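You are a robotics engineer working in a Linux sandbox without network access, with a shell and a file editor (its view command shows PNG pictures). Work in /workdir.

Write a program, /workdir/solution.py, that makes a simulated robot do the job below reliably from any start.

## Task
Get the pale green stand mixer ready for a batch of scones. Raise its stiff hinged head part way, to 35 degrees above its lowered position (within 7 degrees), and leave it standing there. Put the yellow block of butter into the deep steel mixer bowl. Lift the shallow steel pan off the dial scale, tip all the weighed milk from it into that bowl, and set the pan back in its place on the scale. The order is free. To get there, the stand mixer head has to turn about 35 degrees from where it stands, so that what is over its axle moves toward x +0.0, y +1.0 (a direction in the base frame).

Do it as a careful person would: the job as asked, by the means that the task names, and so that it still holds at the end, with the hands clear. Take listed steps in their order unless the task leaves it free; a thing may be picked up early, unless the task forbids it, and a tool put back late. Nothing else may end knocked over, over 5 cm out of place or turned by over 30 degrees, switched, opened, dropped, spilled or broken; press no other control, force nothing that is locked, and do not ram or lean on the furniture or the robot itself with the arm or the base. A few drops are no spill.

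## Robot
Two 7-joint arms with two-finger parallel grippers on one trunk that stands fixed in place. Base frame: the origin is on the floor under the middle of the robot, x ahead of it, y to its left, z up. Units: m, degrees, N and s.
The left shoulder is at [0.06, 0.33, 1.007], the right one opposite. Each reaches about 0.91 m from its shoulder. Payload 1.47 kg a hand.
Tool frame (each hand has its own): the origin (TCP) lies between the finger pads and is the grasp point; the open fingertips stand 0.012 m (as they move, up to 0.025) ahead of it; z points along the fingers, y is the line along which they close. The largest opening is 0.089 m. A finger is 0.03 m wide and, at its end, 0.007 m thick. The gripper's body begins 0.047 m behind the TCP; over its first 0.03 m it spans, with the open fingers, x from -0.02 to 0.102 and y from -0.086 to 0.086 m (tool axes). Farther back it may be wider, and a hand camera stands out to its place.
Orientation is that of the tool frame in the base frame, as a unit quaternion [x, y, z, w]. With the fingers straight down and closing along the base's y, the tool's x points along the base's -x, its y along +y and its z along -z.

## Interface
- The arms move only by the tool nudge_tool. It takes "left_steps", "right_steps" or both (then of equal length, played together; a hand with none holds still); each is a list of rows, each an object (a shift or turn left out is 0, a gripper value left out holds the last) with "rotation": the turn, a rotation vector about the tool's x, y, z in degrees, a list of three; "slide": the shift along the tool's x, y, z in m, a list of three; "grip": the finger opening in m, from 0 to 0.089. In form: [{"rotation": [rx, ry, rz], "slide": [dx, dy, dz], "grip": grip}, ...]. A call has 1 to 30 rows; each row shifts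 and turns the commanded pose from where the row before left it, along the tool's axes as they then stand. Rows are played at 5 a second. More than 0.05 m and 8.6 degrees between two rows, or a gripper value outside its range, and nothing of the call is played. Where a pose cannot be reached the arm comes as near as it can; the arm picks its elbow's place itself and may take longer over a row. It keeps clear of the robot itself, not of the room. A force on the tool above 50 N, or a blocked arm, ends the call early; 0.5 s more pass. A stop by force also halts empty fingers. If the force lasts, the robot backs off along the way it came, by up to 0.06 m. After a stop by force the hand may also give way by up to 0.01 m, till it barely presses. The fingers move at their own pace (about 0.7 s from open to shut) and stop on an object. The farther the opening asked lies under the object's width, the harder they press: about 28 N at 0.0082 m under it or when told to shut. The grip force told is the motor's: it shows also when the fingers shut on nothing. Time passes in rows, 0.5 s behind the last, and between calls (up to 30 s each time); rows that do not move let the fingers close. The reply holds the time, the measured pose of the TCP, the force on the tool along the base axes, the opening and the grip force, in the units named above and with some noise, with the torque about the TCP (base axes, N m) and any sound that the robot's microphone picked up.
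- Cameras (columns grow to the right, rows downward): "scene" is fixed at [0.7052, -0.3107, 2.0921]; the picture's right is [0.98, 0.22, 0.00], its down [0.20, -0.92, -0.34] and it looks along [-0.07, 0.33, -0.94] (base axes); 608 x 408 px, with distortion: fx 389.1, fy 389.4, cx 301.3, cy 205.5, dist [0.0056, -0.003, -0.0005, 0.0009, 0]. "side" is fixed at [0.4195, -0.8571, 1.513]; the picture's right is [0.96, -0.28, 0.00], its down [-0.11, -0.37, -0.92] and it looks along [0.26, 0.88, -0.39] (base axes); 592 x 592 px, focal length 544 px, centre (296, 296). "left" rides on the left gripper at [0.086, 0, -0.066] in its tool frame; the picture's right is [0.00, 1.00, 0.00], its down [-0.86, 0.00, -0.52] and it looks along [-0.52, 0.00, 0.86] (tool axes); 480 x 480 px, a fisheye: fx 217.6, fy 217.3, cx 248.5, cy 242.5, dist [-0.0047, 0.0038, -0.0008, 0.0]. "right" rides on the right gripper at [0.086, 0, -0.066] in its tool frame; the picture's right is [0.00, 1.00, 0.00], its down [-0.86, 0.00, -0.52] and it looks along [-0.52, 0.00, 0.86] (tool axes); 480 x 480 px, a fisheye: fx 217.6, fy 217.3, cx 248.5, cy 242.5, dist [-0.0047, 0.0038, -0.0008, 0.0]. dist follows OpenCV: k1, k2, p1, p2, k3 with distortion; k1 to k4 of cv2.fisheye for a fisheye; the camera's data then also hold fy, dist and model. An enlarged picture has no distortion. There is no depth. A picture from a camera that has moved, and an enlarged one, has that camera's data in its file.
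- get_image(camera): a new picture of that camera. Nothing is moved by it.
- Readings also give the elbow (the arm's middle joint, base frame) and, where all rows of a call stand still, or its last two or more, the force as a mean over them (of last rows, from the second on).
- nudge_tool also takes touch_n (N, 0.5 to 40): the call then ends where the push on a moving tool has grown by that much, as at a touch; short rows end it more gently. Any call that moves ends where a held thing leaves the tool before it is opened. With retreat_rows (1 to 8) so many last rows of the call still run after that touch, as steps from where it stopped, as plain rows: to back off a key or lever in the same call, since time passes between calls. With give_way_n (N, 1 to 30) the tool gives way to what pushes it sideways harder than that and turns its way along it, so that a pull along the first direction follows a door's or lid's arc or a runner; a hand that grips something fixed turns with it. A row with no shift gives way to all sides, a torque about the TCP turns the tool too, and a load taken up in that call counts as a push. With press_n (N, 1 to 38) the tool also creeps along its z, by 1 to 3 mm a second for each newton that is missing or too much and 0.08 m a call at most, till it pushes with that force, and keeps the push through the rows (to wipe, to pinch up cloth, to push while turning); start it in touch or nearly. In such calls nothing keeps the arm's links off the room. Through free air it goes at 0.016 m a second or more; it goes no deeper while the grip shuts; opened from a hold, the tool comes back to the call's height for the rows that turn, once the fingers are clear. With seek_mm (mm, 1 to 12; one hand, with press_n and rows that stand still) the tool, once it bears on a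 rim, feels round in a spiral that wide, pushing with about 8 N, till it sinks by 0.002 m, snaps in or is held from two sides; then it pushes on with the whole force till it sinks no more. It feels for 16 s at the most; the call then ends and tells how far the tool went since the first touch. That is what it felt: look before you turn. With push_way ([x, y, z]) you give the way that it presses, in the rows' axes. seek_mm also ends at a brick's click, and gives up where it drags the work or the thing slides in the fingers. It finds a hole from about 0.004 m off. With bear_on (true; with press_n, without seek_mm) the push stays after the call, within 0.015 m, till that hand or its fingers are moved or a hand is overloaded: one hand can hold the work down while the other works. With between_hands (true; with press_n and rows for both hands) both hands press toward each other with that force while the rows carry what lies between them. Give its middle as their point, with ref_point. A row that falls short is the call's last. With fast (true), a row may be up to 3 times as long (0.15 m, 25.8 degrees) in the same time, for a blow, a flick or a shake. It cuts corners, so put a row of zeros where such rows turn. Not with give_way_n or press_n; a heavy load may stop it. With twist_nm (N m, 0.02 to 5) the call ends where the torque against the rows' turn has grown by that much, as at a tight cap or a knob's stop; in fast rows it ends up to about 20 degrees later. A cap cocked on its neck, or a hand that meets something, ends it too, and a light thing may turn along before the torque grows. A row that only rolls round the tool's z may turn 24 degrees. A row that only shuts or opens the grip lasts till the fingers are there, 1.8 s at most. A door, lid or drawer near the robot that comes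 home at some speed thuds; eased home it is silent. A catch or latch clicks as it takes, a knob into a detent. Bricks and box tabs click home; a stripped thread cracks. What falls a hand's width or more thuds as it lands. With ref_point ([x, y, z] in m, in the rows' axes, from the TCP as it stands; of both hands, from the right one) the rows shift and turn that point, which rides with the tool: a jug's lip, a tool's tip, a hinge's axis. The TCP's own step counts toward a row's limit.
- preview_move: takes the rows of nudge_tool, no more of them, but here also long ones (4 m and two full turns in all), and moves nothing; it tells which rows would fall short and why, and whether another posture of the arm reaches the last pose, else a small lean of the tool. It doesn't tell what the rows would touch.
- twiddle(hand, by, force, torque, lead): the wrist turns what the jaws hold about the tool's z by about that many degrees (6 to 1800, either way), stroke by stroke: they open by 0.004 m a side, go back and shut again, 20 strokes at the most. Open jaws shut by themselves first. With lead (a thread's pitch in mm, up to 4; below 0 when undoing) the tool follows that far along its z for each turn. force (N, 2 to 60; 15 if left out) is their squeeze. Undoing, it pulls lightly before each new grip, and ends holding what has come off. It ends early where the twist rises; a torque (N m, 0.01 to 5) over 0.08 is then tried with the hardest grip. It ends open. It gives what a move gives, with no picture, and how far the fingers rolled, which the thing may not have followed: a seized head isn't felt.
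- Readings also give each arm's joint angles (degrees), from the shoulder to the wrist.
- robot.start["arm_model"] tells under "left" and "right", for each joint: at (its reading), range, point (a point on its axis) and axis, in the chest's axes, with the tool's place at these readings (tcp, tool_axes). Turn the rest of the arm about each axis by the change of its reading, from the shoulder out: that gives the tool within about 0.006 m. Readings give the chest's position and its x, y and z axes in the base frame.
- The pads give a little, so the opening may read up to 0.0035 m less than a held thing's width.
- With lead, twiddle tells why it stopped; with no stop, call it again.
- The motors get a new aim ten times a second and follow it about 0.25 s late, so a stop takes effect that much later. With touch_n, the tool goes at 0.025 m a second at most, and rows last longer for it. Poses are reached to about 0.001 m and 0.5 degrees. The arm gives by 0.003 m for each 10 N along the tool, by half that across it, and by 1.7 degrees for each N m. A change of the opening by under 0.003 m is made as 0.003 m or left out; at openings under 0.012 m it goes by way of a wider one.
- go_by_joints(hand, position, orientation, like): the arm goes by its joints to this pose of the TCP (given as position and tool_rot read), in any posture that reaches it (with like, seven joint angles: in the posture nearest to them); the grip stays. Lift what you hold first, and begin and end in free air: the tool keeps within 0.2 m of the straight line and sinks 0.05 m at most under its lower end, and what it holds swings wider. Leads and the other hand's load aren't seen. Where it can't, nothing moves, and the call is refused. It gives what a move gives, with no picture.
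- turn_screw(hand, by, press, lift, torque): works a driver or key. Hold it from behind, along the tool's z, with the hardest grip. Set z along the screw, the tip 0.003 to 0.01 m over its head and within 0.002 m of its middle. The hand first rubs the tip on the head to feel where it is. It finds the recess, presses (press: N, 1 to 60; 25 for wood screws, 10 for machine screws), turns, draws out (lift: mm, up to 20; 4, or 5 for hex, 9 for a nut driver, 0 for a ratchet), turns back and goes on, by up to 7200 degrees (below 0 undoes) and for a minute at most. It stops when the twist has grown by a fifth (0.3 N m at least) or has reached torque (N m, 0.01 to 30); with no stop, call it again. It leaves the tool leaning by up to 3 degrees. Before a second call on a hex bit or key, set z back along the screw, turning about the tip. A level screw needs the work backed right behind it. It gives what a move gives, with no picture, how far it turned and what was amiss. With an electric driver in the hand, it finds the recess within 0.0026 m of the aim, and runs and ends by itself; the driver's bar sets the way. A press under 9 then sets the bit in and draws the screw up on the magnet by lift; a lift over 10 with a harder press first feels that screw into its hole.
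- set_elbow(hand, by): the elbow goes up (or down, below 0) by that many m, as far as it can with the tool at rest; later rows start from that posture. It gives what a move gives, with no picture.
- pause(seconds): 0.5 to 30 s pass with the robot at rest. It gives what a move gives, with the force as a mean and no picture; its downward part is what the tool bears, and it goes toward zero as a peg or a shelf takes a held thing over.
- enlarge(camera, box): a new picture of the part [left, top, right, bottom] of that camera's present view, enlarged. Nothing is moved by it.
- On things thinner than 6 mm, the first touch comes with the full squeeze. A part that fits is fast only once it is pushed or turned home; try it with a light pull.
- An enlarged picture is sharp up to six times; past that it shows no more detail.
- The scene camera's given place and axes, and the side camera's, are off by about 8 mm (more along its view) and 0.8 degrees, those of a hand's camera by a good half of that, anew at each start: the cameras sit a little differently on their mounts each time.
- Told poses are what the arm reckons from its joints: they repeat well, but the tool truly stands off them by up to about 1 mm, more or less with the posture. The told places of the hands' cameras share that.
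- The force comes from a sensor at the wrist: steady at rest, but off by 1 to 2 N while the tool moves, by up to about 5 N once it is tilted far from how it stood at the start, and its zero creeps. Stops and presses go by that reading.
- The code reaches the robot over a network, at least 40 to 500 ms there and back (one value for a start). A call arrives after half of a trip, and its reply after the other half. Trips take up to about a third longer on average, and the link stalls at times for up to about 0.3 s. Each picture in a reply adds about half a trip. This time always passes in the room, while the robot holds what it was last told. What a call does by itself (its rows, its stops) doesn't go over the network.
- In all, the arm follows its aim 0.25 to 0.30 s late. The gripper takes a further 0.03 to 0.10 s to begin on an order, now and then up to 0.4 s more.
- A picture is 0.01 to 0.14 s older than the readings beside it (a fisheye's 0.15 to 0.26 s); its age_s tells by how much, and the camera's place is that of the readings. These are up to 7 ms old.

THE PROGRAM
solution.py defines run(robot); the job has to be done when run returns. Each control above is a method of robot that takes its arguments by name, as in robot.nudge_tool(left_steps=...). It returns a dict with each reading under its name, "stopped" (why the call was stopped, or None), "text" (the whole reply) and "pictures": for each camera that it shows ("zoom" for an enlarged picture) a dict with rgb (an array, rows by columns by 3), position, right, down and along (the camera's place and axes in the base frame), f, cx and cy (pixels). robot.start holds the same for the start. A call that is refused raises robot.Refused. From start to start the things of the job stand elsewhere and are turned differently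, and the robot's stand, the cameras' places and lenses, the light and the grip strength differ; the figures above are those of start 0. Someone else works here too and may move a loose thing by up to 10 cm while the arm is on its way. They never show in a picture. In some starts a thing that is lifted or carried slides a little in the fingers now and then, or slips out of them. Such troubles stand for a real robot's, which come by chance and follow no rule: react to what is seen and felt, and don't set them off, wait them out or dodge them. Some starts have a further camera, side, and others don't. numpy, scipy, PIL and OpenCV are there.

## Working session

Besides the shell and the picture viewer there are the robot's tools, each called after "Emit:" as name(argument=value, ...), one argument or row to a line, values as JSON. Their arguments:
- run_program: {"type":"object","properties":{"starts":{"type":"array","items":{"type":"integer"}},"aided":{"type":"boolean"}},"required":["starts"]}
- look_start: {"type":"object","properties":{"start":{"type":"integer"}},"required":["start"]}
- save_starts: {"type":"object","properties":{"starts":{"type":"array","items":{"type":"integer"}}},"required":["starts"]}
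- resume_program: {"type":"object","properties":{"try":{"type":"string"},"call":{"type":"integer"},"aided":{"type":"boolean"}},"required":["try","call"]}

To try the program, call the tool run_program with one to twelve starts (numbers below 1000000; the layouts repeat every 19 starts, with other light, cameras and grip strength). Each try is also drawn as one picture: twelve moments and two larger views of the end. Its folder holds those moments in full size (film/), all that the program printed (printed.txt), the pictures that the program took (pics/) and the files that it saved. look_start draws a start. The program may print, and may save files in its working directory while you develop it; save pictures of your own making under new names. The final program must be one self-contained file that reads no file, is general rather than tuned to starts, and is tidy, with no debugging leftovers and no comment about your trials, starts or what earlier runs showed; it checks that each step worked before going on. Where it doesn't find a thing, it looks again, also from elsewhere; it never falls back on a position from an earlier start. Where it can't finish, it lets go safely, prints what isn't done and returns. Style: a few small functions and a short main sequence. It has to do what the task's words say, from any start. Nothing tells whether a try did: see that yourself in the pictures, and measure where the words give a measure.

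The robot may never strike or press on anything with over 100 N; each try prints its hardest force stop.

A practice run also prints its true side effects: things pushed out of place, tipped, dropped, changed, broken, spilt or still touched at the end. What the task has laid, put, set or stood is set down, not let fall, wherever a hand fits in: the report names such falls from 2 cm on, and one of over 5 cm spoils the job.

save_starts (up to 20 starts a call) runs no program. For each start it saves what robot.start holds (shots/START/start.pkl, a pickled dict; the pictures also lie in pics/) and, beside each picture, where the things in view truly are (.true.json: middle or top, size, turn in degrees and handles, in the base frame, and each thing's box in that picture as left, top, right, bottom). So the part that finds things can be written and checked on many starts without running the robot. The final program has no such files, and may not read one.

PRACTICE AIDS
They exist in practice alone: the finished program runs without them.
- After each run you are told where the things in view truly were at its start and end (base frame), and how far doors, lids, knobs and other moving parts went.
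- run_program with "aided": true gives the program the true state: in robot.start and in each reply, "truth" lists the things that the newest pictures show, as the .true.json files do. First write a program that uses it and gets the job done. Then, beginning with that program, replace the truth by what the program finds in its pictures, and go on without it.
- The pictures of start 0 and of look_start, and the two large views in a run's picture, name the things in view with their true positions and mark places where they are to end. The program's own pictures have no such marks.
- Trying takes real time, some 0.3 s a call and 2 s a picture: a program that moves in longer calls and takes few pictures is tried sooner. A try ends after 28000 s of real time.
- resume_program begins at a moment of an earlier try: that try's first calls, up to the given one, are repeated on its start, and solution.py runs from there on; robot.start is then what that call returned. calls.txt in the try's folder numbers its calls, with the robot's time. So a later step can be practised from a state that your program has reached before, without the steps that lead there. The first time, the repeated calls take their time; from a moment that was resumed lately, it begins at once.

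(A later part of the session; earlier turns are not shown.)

```bash
cd /workdir; for f in runs/0*/out.txt; do l=$(grep -E "  pinch_softly" $f | sed -E 's/.* 3 (0\.0[0-9]{2,3}).* w ([0-9.]+) ([0-9.]+) q[^]]*\] *(stopped)?.*/\1>\2,\3\4/' | awk -F'>' '$1<0.0565' | tr '\n' ' '); [ -n "$l" ] && echo "$(dirname $f | cut -c6-): $l"; done | cut -c1-230; ls dev/ *.py; grep -n "stopped" runs/039_start132/out.txt | cut -c1-400 | head -3
```

```text
016_start1: 0.0561>0.0559,0.1 0.053>0.0536,1.5 0.0554>0.0556,0.1 0.0523>0.0529,3.9 
016_start11: 0.0561>0.056,1.0 0.053>0.0541,1.8 0.0554>0.0547,0.1 0.0523>0.0531,3.1 
016_start15: 0.0561>0.056,0.9 0.053>0.0528,0.3stopped 0.0554>0.0556,0.0 0.0523>0.0528,0.0 0.0547>0.0549,0.1 0.0516>0.0508,3.0 
016_start18: 0.0561>0.0559,0.1 0.053>0.0536,2.1 0.0554>0.0557,0.0 0.0523>0.0529,0.7stopped 0.0547>0.0547,0.1 0.0516>0.0515,0.0stopped 0.054>0.0541,0.2 0.0509>0.0515,1.5 0.0564>0.0564,0.1 0.0533>0.0536,0.1 0.0502>0.0513,2.2stopped 
016_start34: 0.0561>0.0559,0.5 0.053>0.0536,2.2 0.0554>0.0557,0.1 0.0523>0.0531,3.0 
016_start4: 0.0561>0.056,0.8 0.053>0.0531,3.4 0.0561>0.056,1.1 0.053>0.0552,0.1stopped 0.0554>0.0557,0.0 0.0523>0.0528,0.7 0.0547>0.0547,0.2 0.0516>0.0541,0.0stopped 0.054>0.0544,0.0 0.0509>0.0512,1.9 0.0564>0.056,0.1 0.0533>0.053
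018_start15: 0.0541>0.0542,0.6 0.0510>0.0525,5.6 
018_start28: 0.0541>0.0544,1.6 0.0510>0.0525,5.1 
018_start29: 0.0541>0.0545,1.9 0.0510>0.0525,6.0 
018_start31: 0.0541>0.0545,0.9 0.0510>0.0524,4.8 
018_start32: 0.0541>0.0544,1.2 0.0510>0.0527,5.1 
018_start34: 0.0541>0.0545,1.4 0.0510>0.0524,5.4 
018_start35: 0.0541>0.0543,1.3 0.0510>0.0525,4.6 
018_start4: 0.0541>0.0544,1.1 0.0510>0.0525,5.7 
026_start1: 0.0541>0.0544,1.4 0.0510>0.0529,4.6 
026_start11: 0.0541>0.0544,1.3 0.0510>0.0525,5.0 
026_start28: 0.0541>0.0544,1.4 0.0510>0.0525,4.6 
026_start31: 0.0541>0.0545,0.5 0.0510>0.0524,5.3 
026_start32: 0.0541>0.0544,1.1 0.0510>0.0524,4.7 
026_start46: 0.0541>0.0544,1.2 0.0510>0.0528,3.7 
026_start76: 0.0541>0.0555,4.7 0.0510>0.054,11.8 
026_start9: 0.0541>0.0543,0.6 0.0510>0.0528,0.0stopped 0.0544>0.054,0.0 0.0513>0.0517,1.9 0.0482>0.0498,6.7 
027_start28: 0.0444>0.044,0.1 0.0413>0.0408,0.2 0.0382>0.0381,0.0 0.0351>0.0355,1.3 0.032>0.0339,6.8 
028_start28: 0.0444>0.044,0.0 0.0413>0.0413,0.0 0.0382>0.0381,0.3 0.0351>0.0355,0.9 0.032>0.0339,7.2 0.0444>0.044,0.1 0.0413>0.0413,0.1 0.0382>0.0381,0.0 0.0351>0.0355,0.6 0.032>0.0339,6.3 
029_start28: 0.0444>0.044,0.1 0.0413>0.0413,0.0 0.0382>0.0381,0.2 0.0351>0.0355,1.2 0.032>0.0339,6.5 
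030_start28: 0.0444>0.044,0.0 0.0413>0.0408,0.0 0.0382>0.0381,0.0 0.0351>0.0352,0.4 0.032>0.0339,6.5 
031_start28: 0.0444>0.0448,0.2 0.0413>0.0408,0.0 0.0382>0.0376,0.0 0.0351>0.0352,1.6 0.032>0.0339,7.1 
032_start100: 0.0541>0.0545,0.9 0.0510>0.0528,4.6 
032_start101: 0.0541>0.0544,1.1 0.0510>0.0525,4.9 0.0541>0.0544,0.8 0.0510>0.0525,5.0 
032_start102: 0.0541>0.0542,1.6 0.0510>0.0527,4.6 
032_start103: 0.0541>0.0544,1.3 0.0510>0.0527,4.9 
032_start104: 0.0541>0.0544,0.9 0.0510>0.0524,5.4 
032_start105: 0.0541>0.0545,1.1 0.0510>0.0524,5.3 
032_start106: 0.0541>0.0543,0.8 0.0510>0.0525,5.5 
032_start107: 0.0541>0.0545,0.6 0.0510>0.0523,5.0 
032_start108: 0.0541>0.0545,1.5 0.0510>0.0525,5.1 
032_start109: 0.0541>0.0543,1.5 0.0510>0.0521,5.8 
032_start110: 0.0541>0.0544,1.1 0.0510>0.0527,4.8 
032_start111: 0.0541>0.0543,0.9 0.0510>0.0524,4.9 0.0541>0.054,1.2 0.0510>0.0529,4.3 
037_start113: 0.0541>0.0543,1.4 0.0510>0.0524,4.6 0.0541>0.0543,1.5 0.0510>0.052,5.6 
039_start124: 0.0541>0.0544,0.8 0.0510>0.0524,4.4 
039_start125: 0.0541>0.0544,1.3 0.0510>0.0524,5.2 
039_start126: 0.0541>0.0544,1.6 0.0510>0.0524,5.3 
039_start127: 0.0541>0.0543,1.1 0.0510>0.0524,0.1stopped 0.0545>0.0543,0.0 0.0515>0.0516,0.2 0.0484>0.0491,2.2stopped 0.0558>0.056,0.0 0.0527>0.0532,0.1 0.0496>0.0497,1.4 0.0465>0.048,6.2 
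039_start128: 0.0541>0.0545,2.0 0.0510>0.0524,5.3 
039_start129: 0.0541>0.0544,0.3 0.0510>0.0529,4.6 
039_start130: 0.0541>0.0543,1.2 0.0510>0.0528,4.3 
039_start131: 0.0541>0.0544,0.9 0.0510>0.0524,5.6 
039_start132: 0.0541>0.0545,1.2 0.0510>0.0533,0.1stopped 0.0539>0.0535,0.1 0.0508>0.0509,0.6 0.0477>0.0487,6.1 
039_start133: 0.0541>0.0557,2.7 0.0510>0.0538,8.5 
039_start134: 0.0541>0.0545,1.0 0.0510>0.0527,3.7 
039_start135: 0.0541>0.0544,1.4 0.0510>0.0525,5.0 
mont.py
solution.py
summ.py

dev/:
data.py
e1.py
e2.py
e3.py
e4.py
e5.py
e6.py
e7.py
e8.py
grid.py
kin.py
lib0.py
per.py
pics.py
reach.py
rep.sh
show.py
showlog.py
sol.py
sol_026.py
sol_final1.py
sol_v1.py
sol_v2.py
t1.py
t10.py
t11.py
t12.py
t13.py
t14.py
t15.py
t16.py
t17.py
t18.py
t19.py
t2.py
t20.py
t21.py
t22.py
t23.py
t24.py
t3.py
t4.py
t5.py
t6.py
t7.py
t8.py
t9.py
tail.py
x1.py
x10.py
x11.py
x2.py
x3.py
x4.py
x5.py
x6.py
x7.py
x8.py
x9.py
44:  87.9    pinch_softly<lift_butter<put_butter 3 0.051000000000000004 at [0.5106, -0.2106, 0.9268] F [-0.1, 0.1, 0.1] w 0.0533 0.1 q [21, 2, -6, 122, 0, 57, 47] stopped in row 3 (right hand): the held thing left the tool; the commanded pose is now the measured one  
59: 122.9    set_down<lay_in_bowl<put_butter 7  at [0.4778, -0.0369, 0.9538] F [0.4, -0.1, -2.0] w 0.0487 5.9 q [28, 8, 8, 109, -1, 62, 1] stopped in row 7 (right hand): the force on the tool changed by as much as was asked; the commanded pose now lies on the row's line, as far along as the tool got  
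91: 225.2    leave_pan<return_pan 2  at [0.7651, -0.0641, 1.1432] F [0.9, -0.2, -1.4] w 0.0053 27.7 q [19, 22, 2, 88, -30, 14, -57] stopped in row 2 (right hand): the force on the tool changed by as much as was asked; the commanded pose now lies on the row's line, as far along as the tool got  
```

```bash
cd /workdir; cat dev/sol.py
```

```text
"""Ready a stand mixer: raise its head, put the butter into the bowl, pour the milk in after it.

The overhead camera finds each thing roughly; a hand's camera then fixes it from close by.
A spot is (x, y, z, yaw, pitch, roll) in m and degrees; a pose is a 4 x 4 matrix.
"""
from collections import namedtuple
from functools import partial

import cv2
import numpy as np
from scipy.spatial.transform import Rotation

UP = np.array([0.0, 0.0, 1.0])
SHOULDER = np.array([0.06, -0.33, 1.007])
LENS_PLACE = np.array([0.086, 0.0, -0.066])
LENS_AXES = np.array([[0, 1, 0], [-0.8561, 0, -0.5168], [-0.5168, 0, 0.8561]]).T

COUNTER = 0.9
BUTTER_SIZES = (0.1, 0.055, 0.036), (0.1, 0.036, 0.055), (0.055, 0.036, 0.1)  # flat, on its side, on its end
BOWL_RADIUS, PAN_RADIUS = 0.099, 0.1375
HINGE = np.array([0.301, 0.0, -0.055])  # from the handle of the lowered head
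HEAD_ANGLE = 35

# Lab colours with their tolerances.
YELLOW = (75, 1, 45), (35, 10, 14)
PALE_GREEN = (75, -9, 17), (28, 6, 14)
GREY = (40, 0, 8), (30, 10, 16)
WHITE = (86, -1, 14), (25, 10, 18)


class Trouble(Exception):
    """A step did not work out."""


# ---------------------------------------------------------------- geometry

def turns(spots):
    return Rotation.from_euler("ZYX", spots[..., 3:], degrees=True).as_matrix()


def frame(x=0.0, y=0.0, z=0.0, yaw=0.0, pitch=0.0, roll=0.0):
    pose = np.eye(4)
    pose[:3, :3], pose[:3, 3] = turns(np.array([x, y, z, yaw, pitch, roll], float)), (x, y, z)
    return pose


def spot_of(pose):
    return np.r_[pose[:3, 3], Rotation.from_matrix(pose[:3, :3]).as_euler("ZYX", degrees=True)]


def difference(start, end):
    """The shift and the turn (a rotation vector in degrees) from one pose to another, in the first one's axes."""
    step = np.linalg.inv(start) @ end
    return step[:3, 3], Rotation.from_matrix(step[:3, :3]).as_rotvec(degrees=True)


def between(start, end, part):
    shift, turn = difference(start, end)
    step = frame(*part * shift)
    step[:3, :3] = Rotation.from_rotvec(part * turn, degrees=True).as_matrix()
    return start @ step


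def eased(count):
    part = np.arange(1, count + 1) / count
    return part - np.sin(2 * np.pi * part) / (2 * np.pi)


def bearing(spot):
    """The direction from the right shoulder to a spot, in degrees."""
    return np.degrees(np.arctan2(spot[1] - SHOULDER[1], spot[0] - SHOULDER[0]))


def from_above(x, y, z, yaw):
    """The right hand pointing down, leaning outward only as far as its reach demands."""
    out = bearing((x, y))
    for lean in range(45):
        pose = frame(x, y, z, out, -lean) @ frame(yaw=yaw - out, roll=180)
        wrist = (np.linalg.inv(pose) @ [*SHOULDER, 1])[:3] + 0.247 * UP
        if np.hypot(wrist[2], np.hypot(*wrist[:2]) - 0.076) < 0.625:
            break
    return pose


def placed(points, spots):
    """A thing's points as they lie with the thing at each of the spots."""
    moved = points.reshape(-1, 3) @ turns(spots).transpose(0, 2, 1) + spots[:, None, :3]
    return moved.reshape(len(spots), *points.shape)


def strokes(ends, count=7):
    ends = np.array(ends, float)
    return np.linspace(ends[:, 0], ends[:, 1], count, axis=1)


def ring(radius, z=0.0, count=49):
    angle = np.linspace(0, 2 * np.pi, count)
    return np.stack([radius * np.cos(angle), radius * np.sin(angle), np.full(count, z)], 1)[None]


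def unit(vectors):
    return vectors / np.linalg.norm(vectors, axis=-1, keepdims=True)


# ---------------------------------------------------------------- seeing

class View:
    """A picture that tells its colours and edges at points of the room."""

    def __init__(self, picture, lens_error=(0, 0, 0), origin=np.eye(4)):
        self.lens = picture
        self.axes = origin[:3, :3].T @ np.array([picture[axis] for axis in ("right", "down", "along")]).T
        self.eye = origin[:3, :3].T @ (picture["position"] - origin[:3, 3]) + self.axes @ lens_error
        lab = cv2.cvtColor(np.float32(picture["rgb"]) / 255, cv2.COLOR_RGB2LAB)
        self.lab = cv2.GaussianBlur(lab, (0, 0), 0.8)
        dx, dy = (cv2.Sobel(self.lab, -1, *order, scale=1 / 8) for order in ((1, 0), (0, 1)))
        xx, yy, xy = (dx * dx).sum(2), (dy * dy).sum(2), (dx * dy).sum(2)
        edges = np.dstack([yy - xx, -2 * xy]) / (xx + yy + 4)[..., None]  # cos and sin of twice their direction
        self.edges = (cv2.GaussianBlur(edges, (0, 0), 0.8) + cv2.GaussianBlur(edges, (0, 0), 3)) / 2

    def pixels(self, points):
        x, y, z = np.moveaxis((points - self.eye) @ self.axes, -1, 0)
        lens, off_axis = self.lens, np.hypot(x, y) + 1e-9
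        ray = np.arctan2(off_axis, z)
        if lens.get("model") != "fisheye":
            ray = np.tan(np.minimum(ray, 1.1))
        k1, k2 = lens.get("dist", (0, 0))[:2]
        scale = lens["f"] * ray * (1 + k1 * ray ** 2 + k2 * ray ** 4) / off_axis
        return np.float32(np.stack([lens["cx"] - 0.5 + scale * x, lens["cy"] - 0.5 + scale * y], -1))

    def colours(self, points):
        return cv2.remap(self.lab, self.pixels(points.reshape(len(points), -1, 3)), None, cv2.INTER_LINEAR)

    def likeness(self, points, colour):
        """For each trial, how much its points show the colour: 0 to 1."""
        return np.exp(-(((self.colours(points) - np.float32(colour[0])) / np.float32(colour[1])) ** 2).sum(-1)).mean(1)

    def outline(self, lines):
        """For each trial, how well edges run along its lines: 0 to 1."""
        uv = self.pixels(lines)
        step = np.diff(uv, axis=2).reshape(len(uv), -1, 2)
        middle = (uv[:, :, 1:] + uv[:, :, :-1]).reshape(step.shape) / 2
        seen = cv2.remap(self.edges, middle, None, cv2.INTER_LINEAR)
        twice = 2 * np.arctan2(step[..., 1], step[..., 0])
        return (seen[..., 0] * np.cos(twice) + seen[..., 1] * np.sin(twice)).mean(1)


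def search(score, centre, reach, count=20000):
    """The best-scoring numbers within reach of the centre, and their score."""
    random, reach = np.random.default_rng(0), np.array(reach, float)
    trials = centre + reach * random.uniform(-1, 1, (count, len(reach)))
    step = 1.5 * reach / count ** (1 / np.count_nonzero(reach))
    for _ in range(12):
        scores = score(trials)
        best = trials[np.argsort(-scores)[:20]]
        trials = np.r_[best, np.repeat(best, 20, 0) + step * random.normal(size=(400, len(reach)))]
        trials, step = np.clip(trials, centre - reach, centre + reach), 0.72 * step
    return best[0], scores.max()


def fingers_score(view, errors, width):
    """How well the hand's own fingertips match if its camera is off its mount by these errors."""
    tip = np.sqrt(0.055 ** 2 - (width / 2 - 0.009) ** 2) - 0.030
    corners = np.array([[15, 7, -14], [15, 7, 0], [15, 0.8, 0], [-15, 0.8, 0], [-15, 0.8, -34]]) / 1000
    finger = strokes(np.stack([corners[:-1], corners[1:]], 1), 8) + [0, width / 2, tip]
    seen = (np.r_[finger, finger * [1, -1, 1]] - LENS_PLACE) @ LENS_AXES
    return view.outline(view.eye + (seen - errors[:, None, None]) @ view.axes.T)


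def head_score(view, spots):
    """The lowered head from above: a pale green top with dark vents at its rear. Its origin is the handle."""
    vents = placed(strokes([[(x, -0.035, 0.06), (x, 0.035, 0.06)] for x in (0.24, 0.265, 0.29)]), spots)
    sides = placed(strokes([[(0.1, y, 0.058), (0.32, y, 0.058)] for y in (-0.058, 0.058)]), spots)
    top = placed(strokes([[(0.05, y, 0.06), (0.325, y, 0.06)] for y in (-0.048, 0.048)]), spots)
    ends = placed(strokes([[(x, -0.03, 0.06), (x, 0.03, 0.06)] for x in (0.05, 0.12, 0.21, 0.325)], 3), spots)
    green = (view.likeness(top, PALE_GREEN) + view.likeness(ends, PALE_GREEN) - view.likeness(vents, PALE_GREEN)) / 2
    return (view.outline(vents) + view.outline(sides)) / 4 + green / 2


def handle_score(view, spots):
    """A bar on two legs, darker than what lies on both sides of it."""
    bar = [[(0, 0, 0), (0, y, 0)] for y in (-0.03, 0.03)] + [[(0.006, y, 0), (0.026, y, 0)] for y in (-0.035, 0.035)]
    middle = placed(strokes(bar), spots)
    across = unit(np.cross(np.gradient(middle, axis=2), middle - view.eye))
    edges = np.concatenate([middle + 0.0052 * across, middle - 0.0052 * across], 1)
    ends = placed(strokes([[(x, y, -0.002), (x, y, 0.002)] for x, y in ((0.002, -0.039), (0.027, 0.039))], 3), spots)
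    left, dark, right = (view.colours(middle + gap * across)[..., 0] for gap in (-0.011, 0, 0.011))
    contrast = np.clip(1 - (dark + 1) / (np.minimum(left, right) + 1), 0, 0.5).mean(1)
    return 0.3 * view.outline(edges) + 0.2 * view.outline(ends) + contrast


def butter_score(size, view, spots):
    """A yellow block. A side that faces the camera is outlined at its foot, the others at their top."""
    half = np.array(size) / 2 - 0.0015
    corners = np.array([[1, 1, 0], [-1, 1, 0], [-1, -1, 0], [1, -1, 0], [1, 1, 0]]) * half
    sides = placed(strokes(np.stack([corners[:-1], corners[1:]], 1), 11)[:, 1:-1], spots)
    outward = unit(sides[:, :, 4:5] - spots[:, None, None, :3])
    facing = np.sign((outward * (view.eye - sides[:, :, 4:5])).sum(-1, keepdims=True))
    edges = sides - facing * half[2] * UP
    inside, outside = (view.likeness(edges[:, :, ::2] + gap * outward, YELLOW) for gap in (-0.008, 0.008))
    return (view.outline(edges) + inside - outside) / 2


def bowl_score(view, spots):
    """A rim round a grey wall."""
    wall = placed(ring(0.085, -0.01, 13), spots)
    grey = view.likeness(wall, GREY) - view.likeness(wall, WHITE)
    return 0.75 * view.outline(placed(ring(BOWL_RADIUS), spots)) + grey / 4


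def pan_score(view, spots):
    """A rim round a light floor."""
    floor = placed(ring(0.06, -0.03, 13), spots)
    return 0.75 * view.outline(placed(ring(PAN_RADIUS), spots)) + view.likeness(floor, WHITE) / 4


# Of each thing: its height, its least and greatest yaw, how far from a guess to seek it, and the score that it needs.
Thing = namedtuple("Thing", "name score height yaws reach least size", defaults=[None])
HEAD = Thing("mixer head", head_score, COUNTER + 0.287, (45, 135), None, 0.55)
HANDLE = Thing("handle", handle_score, HEAD.height, HEAD.yaws, (0.06, 0.06, 0.005, 0, 0, 0), 0.53)
BOWL = Thing("bowl", bowl_score, COUNTER + 0.15, (0, 0), (0.14, 0.14, 0, 0, 0, 0), 0.38)
PAN = Thing("pan", pan_score, COUNTER + 0.268, (0, 0), (0.06, 0.06, 0.01, 0, 0, 0), 0.28)
BLOCKS = [Thing("butter", partial(butter_score, size), COUNTER + size[2] / 2, (-100, 100), (0.12, 0.12, 0, 25, 0, 0),
                0.33, size) for size in BUTTER_SIZES]


def find(view, thing, guess, reach=None):
    """The spot of a thing near a guess, or None."""
    spot, score = search(partial(thing.score, view), guess, reach or thing.reach)
    return spot if score > thing.least else None


def agree(seen, spot):
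    return seen is not None and np.linalg.norm(seen[:3] - spot[:3]) < 0.015 and abs(seen[3] - spot[3]) < 6


# ---------------------------------------------------------------- moving

class Hand:
    """One arm with its fingers and its camera."""

    def __init__(self, robot, side):
        self.robot, self.side, self.finger_views = robot, side, []
        self.note(robot.start)
        self.home = self.pose
        self.calibrate(robot.start["pictures"][side])

    def note(self, reply):
        self.pose = frame(*reply[self.side + "_position"])
        self.pose[:3, :3] = Rotation.from_quat(reply[self.side + "_tool_rot"]).as_matrix()
        self.width, self.squeeze = reply[self.side + "_width"], reply[self.side + "_gripper_force"]
        self.load = -reply[self.side + "_contact_force"][2]

    @property
    def holding(self):
        return self.squeeze > 1.2 and self.width > 0.003

    def calibrate(self, picture):
        """Work out how far the camera sits off its mount from where it shows the fingers."""
        def score(errors):
            return sum(fingers_score(view, errors, width) for view, width in self.finger_views)

        self.finger_views.append((View(picture), self.width))
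        self.lens_error, _ = search(score, 0, (0.018, 0.018, 0.03), 8000)

    def rest(self, seconds=0.5):
        self.note(self.robot.pause(seconds=seconds))

    def look(self, origin=np.eye(4)):
        self.rest()
        picture = self.robot.get_image(camera=self.side)["pictures"][self.side]
        if len(self.finger_views) < 3 and self.squeeze < 1:
            self.calibrate(picture)
        return View(picture, self.lens_error, origin)

    def play(self, rows, **limits):
        reply = self.robot.nudge_tool(**{self.side + "_steps": rows}, **limits)
        self.note(reply)
        return reply["stopped"]

    def grip(self, width):
        self.play([{"grip": float(width)}, {}, {}])

    def rows(self, poses):
        way = [self.pose]
        for end in poses:
            shift, turn = difference(way[-1], end)
            count = int(max(np.linalg.norm(shift) / 0.045, np.linalg.norm(turn) / 8.4)) + 1
            way += [between(way[-1], end, (row + 1) / count) for row in range(count)]
        steps = [difference(start, end) for start, end in zip(way, way[1:])]
        return [{"slide": shift.tolist(), "rotation": turn.tolist()} for shift, turn in steps]

    def move(self, *poses, **limits):
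        """Go through the poses. With touch_n, tell whether a touch ended the move."""
        rows = self.rows(poses)
        for first in range(0, len(rows), 30):
            stopped = self.play(rows[first:first + 30], **limits)
            if stopped and not limits:
                raise Trouble(stopped)
            if stopped:
                return True
        shift, turn = difference(self.pose, poses[-1])
        if np.linalg.norm(shift) > 0.01 or np.linalg.norm(turn) > 4:
            raise Trouble(f"the {self.side} arm cannot reach that far")
        return False

    def glide(self, end):
        """Go straight to a pose, starting and stopping gently."""
        shift, turn = difference(self.pose, end)
        count = min(30, int(max(np.linalg.norm(shift) / 0.02, np.linalg.norm(turn) / 5)) + 6)
        self.move(*[between(self.pose, end, part) for part in eased(count)])


STANDBY = from_above(0.42, -0.3, 1.2, 30)
LOOKOUTS = {
    "left": (frame(0.47, 0.33, 1.45, pitch=135), frame(0.45, 0.2, 1.47, pitch=130)),
    "right": (from_above(0.33, -0.4, 1.25, 90), from_above(0.5, -0.15, 1.25, 30), STANDBY),
}


def views(hand):
    """The overhead view; then more, with the hand out of its way and looking too."""
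    yield View(hand.robot.get_image(camera="scene")["pictures"]["scene"])
    for lookout in LOOKOUTS[hand.side]:
        hand.glide(lookout)
        yield View(hand.robot.get_image(camera="scene")["pictures"]["scene"])
        yield hand.look()


def scan(view, thing):
    """The likeliest spot of a thing all over the counter, and its score."""
    middle = np.array([0.65, 0, thing.height, np.mean(thing.yaws), 0, 0])
    return search(partial(thing.score, view), middle, (0.4, 0.6, 0, np.ptp(thing.yaws) / 2, 0, 0), 32000)


def locate(hand, *shapes):
    """The spot of a thing, in the first of its shapes that fits about as well as any."""
    for view in views(hand):
        fits = [scan(view, shape) for shape in shapes]
        least = max(0.45, shapes[0].least, *(score - 0.15 for _, score in fits))
        for spot, score in fits:
            if score > least:
                return spot
    raise Trouble(f"the {shapes[0].name} is nowhere to be seen")


def home_in(hand, thing, spot, approach, gaps):
    """Close in on a thing, fixing its spot anew at each gap. Back off if it has moved or the hand meets something."""
    for _ in range(3):
        hand.glide(approach(spot, gaps[0]))
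        guess, spot = spot, find(hand.look(), thing, spot)
        if spot is None:
            raise Trouble(f"the {thing.name} is not where it was")
        if agree(spot, guess):
            break
    for gap in gaps[1:]:
        seen = None if hand.move(approach(spot, gap), touch_n=5) else find(hand.look(), thing, spot)
        if not agree(seen, spot):
            hand.glide(approach(spot, gaps[0]))
            raise Trouble(f"the {thing.name} has moved, or something is in the way")
        spot = seen
    return spot


# ---------------------------------------------------------------- the mixer head

HANDLE_GRIP = frame(-0.009, 0.013, 0, -145, 0, -90)
HANDLE_CLEAR = frame(0.045, 0, -0.065)


def swung(handle, angle):
    """The handle's pose with the head raised by an angle."""
    return frame(*handle) @ frame(*HINGE, pitch=angle) @ frame(*-HINGE)


def before_handle(handle, gap):
    return frame(z=gap / 2) @ frame(*handle) @ HANDLE_GRIP @ frame(z=-gap)


def swing_head(hand, handle, angle):
    """Take the handle loosely between the fingers and swing it from its angle to the wanted one."""
    sweep = HEAD_ANGLE - angle + np.sign(HEAD_ANGLE - angle)  # one degree takes up the play
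    hand.glide(swung(handle, angle) @ HANDLE_GRIP @ frame(z=-0.06))
    try:
        if hand.move(swung(handle, angle) @ HANDLE_GRIP, touch_n=8):
            raise Trouble("the fingers do not get round the handle")
        hand.grip(0.02)
        hand.move(*[swung(handle, angle + part * sweep) @ HANDLE_GRIP for part in eased(24)])
    finally:
        hand.grip(0.05)
        hand.glide(hand.pose @ frame(z=-0.06))


def head_angle(hand, handle):
    """The angle at which the hand's camera shows the handle; 0 if it is out of sight, below the hand."""
    angles = np.arange(-2, 52, 0.25)
    scores = handle_score(hand.look(), np.array([spot_of(swung(handle, angle)) for angle in angles]))
    return angles[scores.argmax()] if scores.max() > 0.45 else 0.0


def raise_head(hand):
    try:
        handle, angle = locate(hand, HEAD), 0.0
    finally:
        hand.glide(hand.home)
    hand.grip(0.05)
    hand.glide(before_handle(handle, 0.13) @ HANDLE_CLEAR)
    try:
        handle = home_in(hand, HANDLE, handle, before_handle, (0.13,))
        for _ in range(3):
            swing_head(hand, handle, angle)
            angle = head_angle(hand, handle)
            if abs(angle - HEAD_ANGLE) < 3:
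                return
        raise Trouble(f"the head stands at {angle:.0f} degrees")
    finally:
        hand.glide(hand.pose @ frame(z=-0.075) @ HANDLE_CLEAR)
        hand.glide(hand.home)


# ---------------------------------------------------------------- the butter

def over_butter(butter, gap):
    """Near the block's top. A hand that has to lean stays higher, to keep its lower finger off the counter."""
    x, y, z = (frame(*butter) @ [-0.01, 0, max(0.009, butter[2] - COUNTER - 0.025), 1])[:3]
    pose = from_above(x, y, z + gap, butter[3])
    return frame(z=0.035 * np.hypot(*pose[:2, 2])) @ pose


def behind_butter(butter, gap):
    """The fingertips low beside the block's left face, with the hand leaning back over the block."""
    return frame(*butter[:2], COUNTER + 0.042, butter[3] - 90) @ frame(-0.047, pitch=35, roll=180) @ frame(z=-gap)


def over_bowl(bowl, gap):
    """Set back from the bowl's axis, so that the camera fits in too."""
    x, y, z = (frame(*bowl[:3], bearing(bowl)) @ [-0.023, 0, 0, 1])[:3]
    return from_above(x, y, z + gap, bearing(bowl))


def make_room(hand, block, butter, neighbour, radius):
    """Where the open hand would meet a round neighbour, draw the butter away from it. Tell the butter's spot."""
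    along, aside = (np.linalg.inv(frame(*butter)) @ [*neighbour[:3], 1])[:2]
    if np.hypot(along, max(abs(aside) - 0.086, 0)) > radius + 0.015:
        return butter
    hand.grip(0.04)
    butter = home_in(hand, block, butter + [0, 0, 0, 180 * (aside < 0), 0, 0], behind_butter, (0.2,))
    drawn = spot_of(frame(*butter) @ frame(y=-0.06))
    hand.move(behind_butter(butter, 0), behind_butter(drawn, 0), touch_n=8)
    hand.glide(frame(z=0.04) @ hand.pose @ frame(z=-0.16))
    hand.glide(STANDBY)
    return drawn


def roomier_way(butter, bowl, pan):
    """Of the two ways round that the hand can take the butter, the one with room for its camera."""
    def merit(yaw):
        camera = (frame(*butter[:3], yaw) @ [0.095, 0, 0, 1])[:2]
        room = min(np.linalg.norm(camera - bowl[:2]) - 0.14, np.linalg.norm(camera - pan[:2]) - 0.15, 0.04)
        return room - abs(yaw - 30) / 10000

    return max((yaw for yaw in butter[3] + np.arange(-360, 361, 180) if abs(yaw - 30) < 140), key=merit)


def rise(hand):
    x, y, z, yaw = spot_of(hand.pose)[:4]
    if z < 1.14:
        hand.move(*[from_above(x, y, z + part * (1.15 - z), yaw) for part in eased(14)])


def pinch_softly(hand, width):
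    """Butter dents: close in the smallest steps that the fingers make, the last one from a light touch."""
    for _ in range(5):
        for opening in width - 0.004 + 0.0031 * np.arange(4, -1, -1):
            hand.grip(opening)
        first = hand.squeeze
        hand.rest()
        if (first + hand.squeeze) / 2 > 2.7:
            return
        width = hand.width + hand.squeeze / 1600  # butter gives about 1 mm for 1.6 N
    raise Trouble("the fingers do not find the butter")


def lift_butter(hand, block, butter):
    """Pinch the butter, lift it and see that it has not sagged toward the fingertips."""
    pinch_softly(hand, block.size[1])
    seat = np.linalg.inv(hand.pose) @ frame(*butter)
    rise(hand)
    expected = spot_of(hand.pose @ seat)
    seen = find(hand.look(), block, expected, (0.01, 0.01, 0.035, 0, 0, 0))
    if not hand.holding or (seen is not None and seen[2] < expected[2] - 0.014):
        raise Trouble("the butter slips from the fingers")


def set_down(hand, approach, spot, lowest):
    """Lower what the hand holds until it is borne, and tell at which gap."""
    level = approach(spot, 0)[2, 3]
    hand.move(*[approach(spot, gap) for gap in np.linspace(hand.pose[2, 3] - level, lowest, 8)[1:]], touch_n=3)
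    return hand.pose[2, 3] - level


def lay_in_bowl(hand, block, bowl):
    """Let go only where the butter is borne deep in the bowl."""
    for _ in range(3):
        bowl = home_in(hand, BOWL, bowl, over_bowl, (0.11, 0.045))
        if set_down(hand, over_bowl, bowl, -0.12) < block.size[2] / 2 - 0.078:
            hand.grip(0.066)
            rise(hand)
            return bowl
        rise(hand)
    raise Trouble("the way into the bowl is blocked")


def put_butter(hand):
    """Move the butter into the bowl; if that fails, set it back on the counter."""
    bowl, pan, butter = locate(hand, BOWL), locate(hand, PAN), locate(hand, *BLOCKS)
    if np.linalg.norm(butter[:2] - bowl[:2]) < 0.07:
        return
    block = min(BLOCKS, key=lambda block: abs(block.height - butter[2]))
    hand.glide(STANDBY)
    try:
        butter = make_room(hand, block, butter, pan, PAN_RADIUS)
        butter = make_room(hand, block, butter, bowl, BOWL_RADIUS)
        butter[3] = roomier_way(butter, bowl, pan)
        hand.grip(0.089)
        butter = home_in(hand, block, butter, over_butter, (0.19, 0.04, 0))
        lift_butter(hand, block, butter)
        floor = lay_in_bowl(hand, block, bowl) - [0, 0, 0.11, 0, 0, 0]
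        view = hand.look()
        if all(find(view, block, floor, (0.05, 0.05, 0.02, 90, 0, 0)) is None for block in BLOCKS):
            raise Trouble("the butter is not seen in the bowl")
    finally:
        rise(hand)
        if hand.holding:
            hand.glide(over_butter(butter, 0.19))
            set_down(hand, over_butter, butter, -0.003)
            hand.grip(0.075)
            rise(hand)
        hand.glide(STANDBY)


# ---------------------------------------------------------------- the milk

PAN_SIDE = 13  # the direction from the pinch to the middle of the pan
PAN_BEND = frame(-0.1189, 0, -0.0208, pitch=32)  # in its wall; pinched beyond it, the pan cannot slide out
PAN_GRIP = PAN_BEND @ frame(x=0.009, yaw=90, roll=90)
POUR_WAY, POUR_TILT = 85, 68
LIP = frame(yaw=55) @ frame(x=PAN_RADIUS)


def before_pan(pan, gap):
    """On the way to the grip. Farther off, the hand stays higher and looks into the pan."""
    return frame(z=1.5 * max(gap - 0.06, 0)) @ frame(*pan) @ PAN_GRIP @ frame(z=-gap)


def over_scale(place, gap):
    return frame(z=gap) @ frame(*place) @ PAN_GRIP


def pouring(bowl, tilt):
    """The hand's pose with the pan's lip over the middle of the bowl; the lip sinks as the pan tilts."""
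    height = np.interp(tilt, (0, 10, 35), (0.15, 0.06, 0.018))
    lip = frame(*bowl[:2], bowl[2] + height, POUR_WAY) @ frame(x=-0.005, pitch=tilt)
    return lip @ np.linalg.inv(LIP) @ PAN_GRIP


def above_bowl(bowl, gap):
    return frame(0.05, 0.03, gap) @ pouring(bowl, 0)


def weigh_pan(hand):
    hand.rest(2)
    if not hand.holding:
        raise Trouble("the pan is not in the hand")
    return hand.load


def find_place(hand):
    """Where the pan stands on the scale, turned so that the hand takes it from the robot's side."""
    pan = locate(hand, PAN)
    pan[3] = PAN_SIDE
    hand.grip(0.04)
    return home_in(hand, PAN, pan, before_pan, (0.13, 0.08))


def take_pan(hand, place):
    """Lift the pan just clear of the scale, and tell its weight."""
    pan = home_in(hand, PAN, place, before_pan, (0.13, 0.08))
    if hand.move(before_pan(pan, 0.06), before_pan(pan, 0), touch_n=5):
        raise Trouble("the fingers do not get round the pan's wall")
    for width in (0.025, 0.018, 0.013, 0):
        hand.grip(width)
    hand.glide(over_scale(pan, 0.04))
    return weigh_pan(hand)


def leave_pan(hand, place):
    """Set the pan down if the hand has it, let go and draw the hand back."""
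    if hand.holding:
        hand.glide(over_scale(place, 0.04))
        hand.move(over_scale(place, -0.012), touch_n=3)
    hand.grip(0.04)
    hand.glide(hand.pose @ frame(z=-0.065))
    hand.glide(before_pan(place, 0.08))


def tip_pan(hand, bowl):
    bowl = home_in(hand, BOWL, bowl, above_bowl, (0.13,))
    hand.glide(pouring(bowl, 10))
    try:
        hand.move(*[pouring(bowl, 10 + part * (POUR_TILT - 10)) for part in eased(30)])
        hand.rest(3)
    finally:
        tilt = np.degrees(np.arccos((hand.pose @ np.linalg.inv(PAN_GRIP))[2, 2]))
        hand.move(*[pouring(bowl, (1 - part) * tilt) for part in eased(20)])


def pour_milk(hand, place):
    hand.glide(STANDBY)
    bowl = locate(hand, BOWL)
    try:
        full = take_pan(hand, place)
        tip_pan(hand, bowl)
        hand.glide(over_scale(place, 0.04))
        if full - weigh_pan(hand) < 0.4:
            raise Trouble("the pan has not become lighter")
    except Trouble:
        leave_pan(hand, place)
        raise


def return_pan(hand, place):
    try:
        if not hand.holding:
            take_pan(hand, place)
    finally:
        leave_pan(hand, place)
    seen = find(hand.look(), PAN, place)
    if seen is None or np.linalg.norm(seen - place) > 0.008:
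        raise Trouble("the pan does not sit in its place")


# ---------------------------------------------------------------- the job

def attempt(name, step, hand, *more):
    """Try a step a few times, and say so if it does not work out."""
    for _ in range(6):
        try:
            return step(hand, *more)
        except (Trouble, hand.robot.Refused) as trouble:
            why = trouble
    print(f"Not done: {name} ({why})")


def run(robot):
    left, right = Hand(robot, "left"), Hand(robot, "right")
    attempt("raising the mixer head", raise_head, left)
    attempt("putting the butter into the bowl", put_butter, right)
    place = attempt("finding the pan to pour the milk from", find_place, right)
    if place is not None:
        attempt("pouring the milk into the bowl", pour_milk, right, place)
        attempt("setting the pan back on the scale", return_pan, right, place)
    attempt("taking the hand away", Hand.glide, right, STANDBY)
```

```bash
cd /workdir; cat dev/tail.py; cat dev/rep.sh; ls runs | tail -30; ls dev
```

```text
# ---- development logging
import builtins, pickle, sys, traceback
OUT = open('out.txt', 'w'); LOG = []; NOW = dict(truth={}, t=0)
np.set_printoptions(precision=3, suppress=True, linewidth=200)
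def say(*a): builtins.print('%6.1f' % NOW['t'], *a, file=OUT, flush=True)
def print(*a): say('PRINT', *a); builtins.print(*a)
def caller(): return '<'.join(f.name for f in traceback.extract_stack()[::-1] if f.name in STEPS)[:60]
STEPS = {k for k, v in list(globals().items()) if callable(v) and getattr(v, '__module__', 0) == __name__} - {'run', 'attempt', 'search', 'say', 'caller', 'print'}
class Spy:
    def __init__(s, robot): s.robot = robot; s.start = robot.start; s.Refused = robot.Refused; s.last = {}; s.see(robot.start)
    def see(s, r):
        NOW['t'] = r.get('t', NOW['t'])
        if 'right_position' in r: NOW['r'] = r
        for t in r.get('truth', []):
            n = t['name']; NOW['truth'][n] = t
            if n in ('butter', 'mixer bowl', 'scale pan', 'stand mixer') and 'right_position' in r:
                c = np.array(t['centre']); p = np.array(r['right_position']); held = r['right_gripper_force'] > 1.2 and np.linalg.norm(c - p) < (0.17 if n == 'scale pan' else .06) and n in ('butter', 'scale pan')
                v = (c - p) @ Rotation.from_quat(r['right_tool_rot']).as_matrix() if held else c
                if n in s.last and s.last[n][0] == held and np.linalg.norm(v - s.last[n][1]) > 0.004: say('  **', n, 'in hand' if held else 'world', s.last[n][1], '->', v, 'yaw', t['yaw'], 'tilt', t.get('tilt'), 'tcp', p)
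                s.last[n] = held, v
    def __getattr__(s, name):
        def call(**kw):
            r = getattr(s.robot, name)(**kw); s.see(r)
            if name == 'nudge_tool':
                h = 'left' if 'left_steps' in kw else 'right'; rows = kw[h + '_steps']
                say('  ', caller(), len(rows), rows[0].get('grip', ''), 'at', r[h + '_position'], 'F', r[h + '_contact_force'], 'w', r[h + '_width'], r[h + '_gripper_force'], 'q', np.round(r[h + '_joint angles']).astype(int).tolist(), r['stopped'] or '', 'SHORT' * ('short' in r['text']), [l for l in r['text'].split('\n') if 'sound' in l or 'heard' in l] or '')
            if name == 'get_image': LOG.append(dict(tag=caller(), cam=r['pictures'][kw['camera']], truth=dict(NOW['truth']), r={k: v for k, v in NOW['r'].items() if k not in ('pictures', 'truth', 'text')}, t=NOW['t']))
            return r
        return call
def true_spot(name):
    T = NOW['truth']
    try:
        if name in ('mixer head', 'handle'):
            h = T['stand mixer head']; b = np.cross(h['axis'], UP); return np.r_[h['handles'][0], np.degrees(np.arctan2(b[1], b[0]))]
        t = T[{'butter': 'butter', 'bowl': 'mixer bowl', 'pan': 'scale pan'}[name]]; c = np.array(t['centre']); a = np.radians(t['yaw'])
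        if name == 'bowl': return np.r_[c + [-.0185 * np.cos(a), -.0185 * np.sin(a), .075], 0]
        return np.r_[c + [0, 0, .021 * (name == 'pan')], t['yaw']]
    except KeyError: return np.zeros(4)
_search = search
def search(score, centre, reach, *a):
    x, sc = _search(score, centre, reach, *a); f = sys._getframe(1); thing = f.f_locals.get('thing')
    if thing:
        e = (x[:4] - true_spot(thing.name)) * [1000, 1000, 1000, 1]; e[3] = (e[3] + 90) % 180 - 90 if thing.name not in ('pan', 'bowl') else 0
        say('SEE', caller(), thing.name, x, 'err', e.round(1), 'score %.2f' % sc)
    else: say('FIT', f.f_code.co_name, x * ([1000] * 3 + [1] * (len(x) - 3)), 'score %.2f' % sc, NOW['truth'].get('scale pan', {}).get('tilt'))
    if LOG: LOG[-1].setdefault('fits', []).append((thing and thing.name, x, sc))
    return x, sc
def _init(s, *a): Exception.__init__(s, *a); say('TROUBLE', caller(), *a)
Trouble.__init__ = _init
_ha = head_angle
def head_angle(h, s):
    a = _ha(h, s); say('SEE head angle', a, 'true', NOW['truth'].get('stand mixer head', {}).get('now')); return a
_run = run
def run(robot):
    try: _run(Spy(robot))
    except Exception: say(traceback.format_exc()); raise
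    finally: pickle.dump(LOG, open('log.pkl', 'wb'))
#!/bin/bash
# brief report of dev runs
for d in runs/$1_start*; do echo "== $d"; grep -E "PRINT|\*\*|SHORT|TROUBLE|Traceback|sound|head angle" $d/out.txt | cut -c1-${2:-170}; done
for d in runs/$1_start*; do echo -n "$d: "; grep -E "  pinch_softly" $d/out.txt | sed -E 's/.* 3 (0\.0[0-9]{2,3}).* w ([0-9.]+) ([0-9.]+) q[^]]*\] *(stopped)?.*/\1>\2,\3\4/' | awk -F'>' '$1<0.0542' | tr '\n' ' '; echo; done
python3 - $1 <<'P'
import sys,glob,re,collections
for d in sorted(glob.glob(f'runs/{sys.argv[1]}_start*')):
    m=collections.OrderedDict()
    for l in open(d+'/out.txt'):
        g=re.search(r'SEE (\S+) (mixer head|\w+) \[.*err \[(.*)\] score (\S+)',l)
        if g:
            k=('L' if 'locate' in g[1] else 'h')+g[2][:3]; e=[float(x) for x in g[3].split()]
            a=m.setdefault(k,[9,0]); a[0]=min(a[0],float(g[4])); a[1]=max(a[1],(e[0]**2+e[1]**2)**.5)
    print(d[9:],' '.join('%s %.2f/%.0f'%(k,*v) for k,v in m.items()))
P
033_start120
033_start121
033_start122
033_start123
034_start35
035_start1
035_start113
035_start115
035_start123
036_start1
036_start113
036_start115
036_start117
036_start123
037_start113
038_start1
038_start115
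038_start123
039_start124
039_start125
039_start126
039_start127
039_start128
039_start129
039_start130
039_start131
039_start132
039_start133
039_start134
039_start135
data.py
e1.py
e2.py
e3.py
e4.py
e5.py
e6.py
e7.py
e8.py
grid.py
kin.py
lib0.py
per.py
pics.py
reach.py
rep.sh
show.py
showlog.py
sol.py
sol_026.py
sol_final1.py
sol_v1.py
sol_v2.py
t1.py
t10.py
t11.py
t12.py
t13.py
t14.py
t15.py
t16.py
t17.py
t18.py
t19.py
t2.py
t20.py
t21.py
t22.py
t23.py
t24.py
t3.py
t4.py
t5.py
t6.py
t7.py
t8.py
t9.py
tail.py
x1.py
x10.py
x11.py
x2.py
x3.py
x4.py
x5.py
x6.py
x7.py
x8.py
x9.py
```

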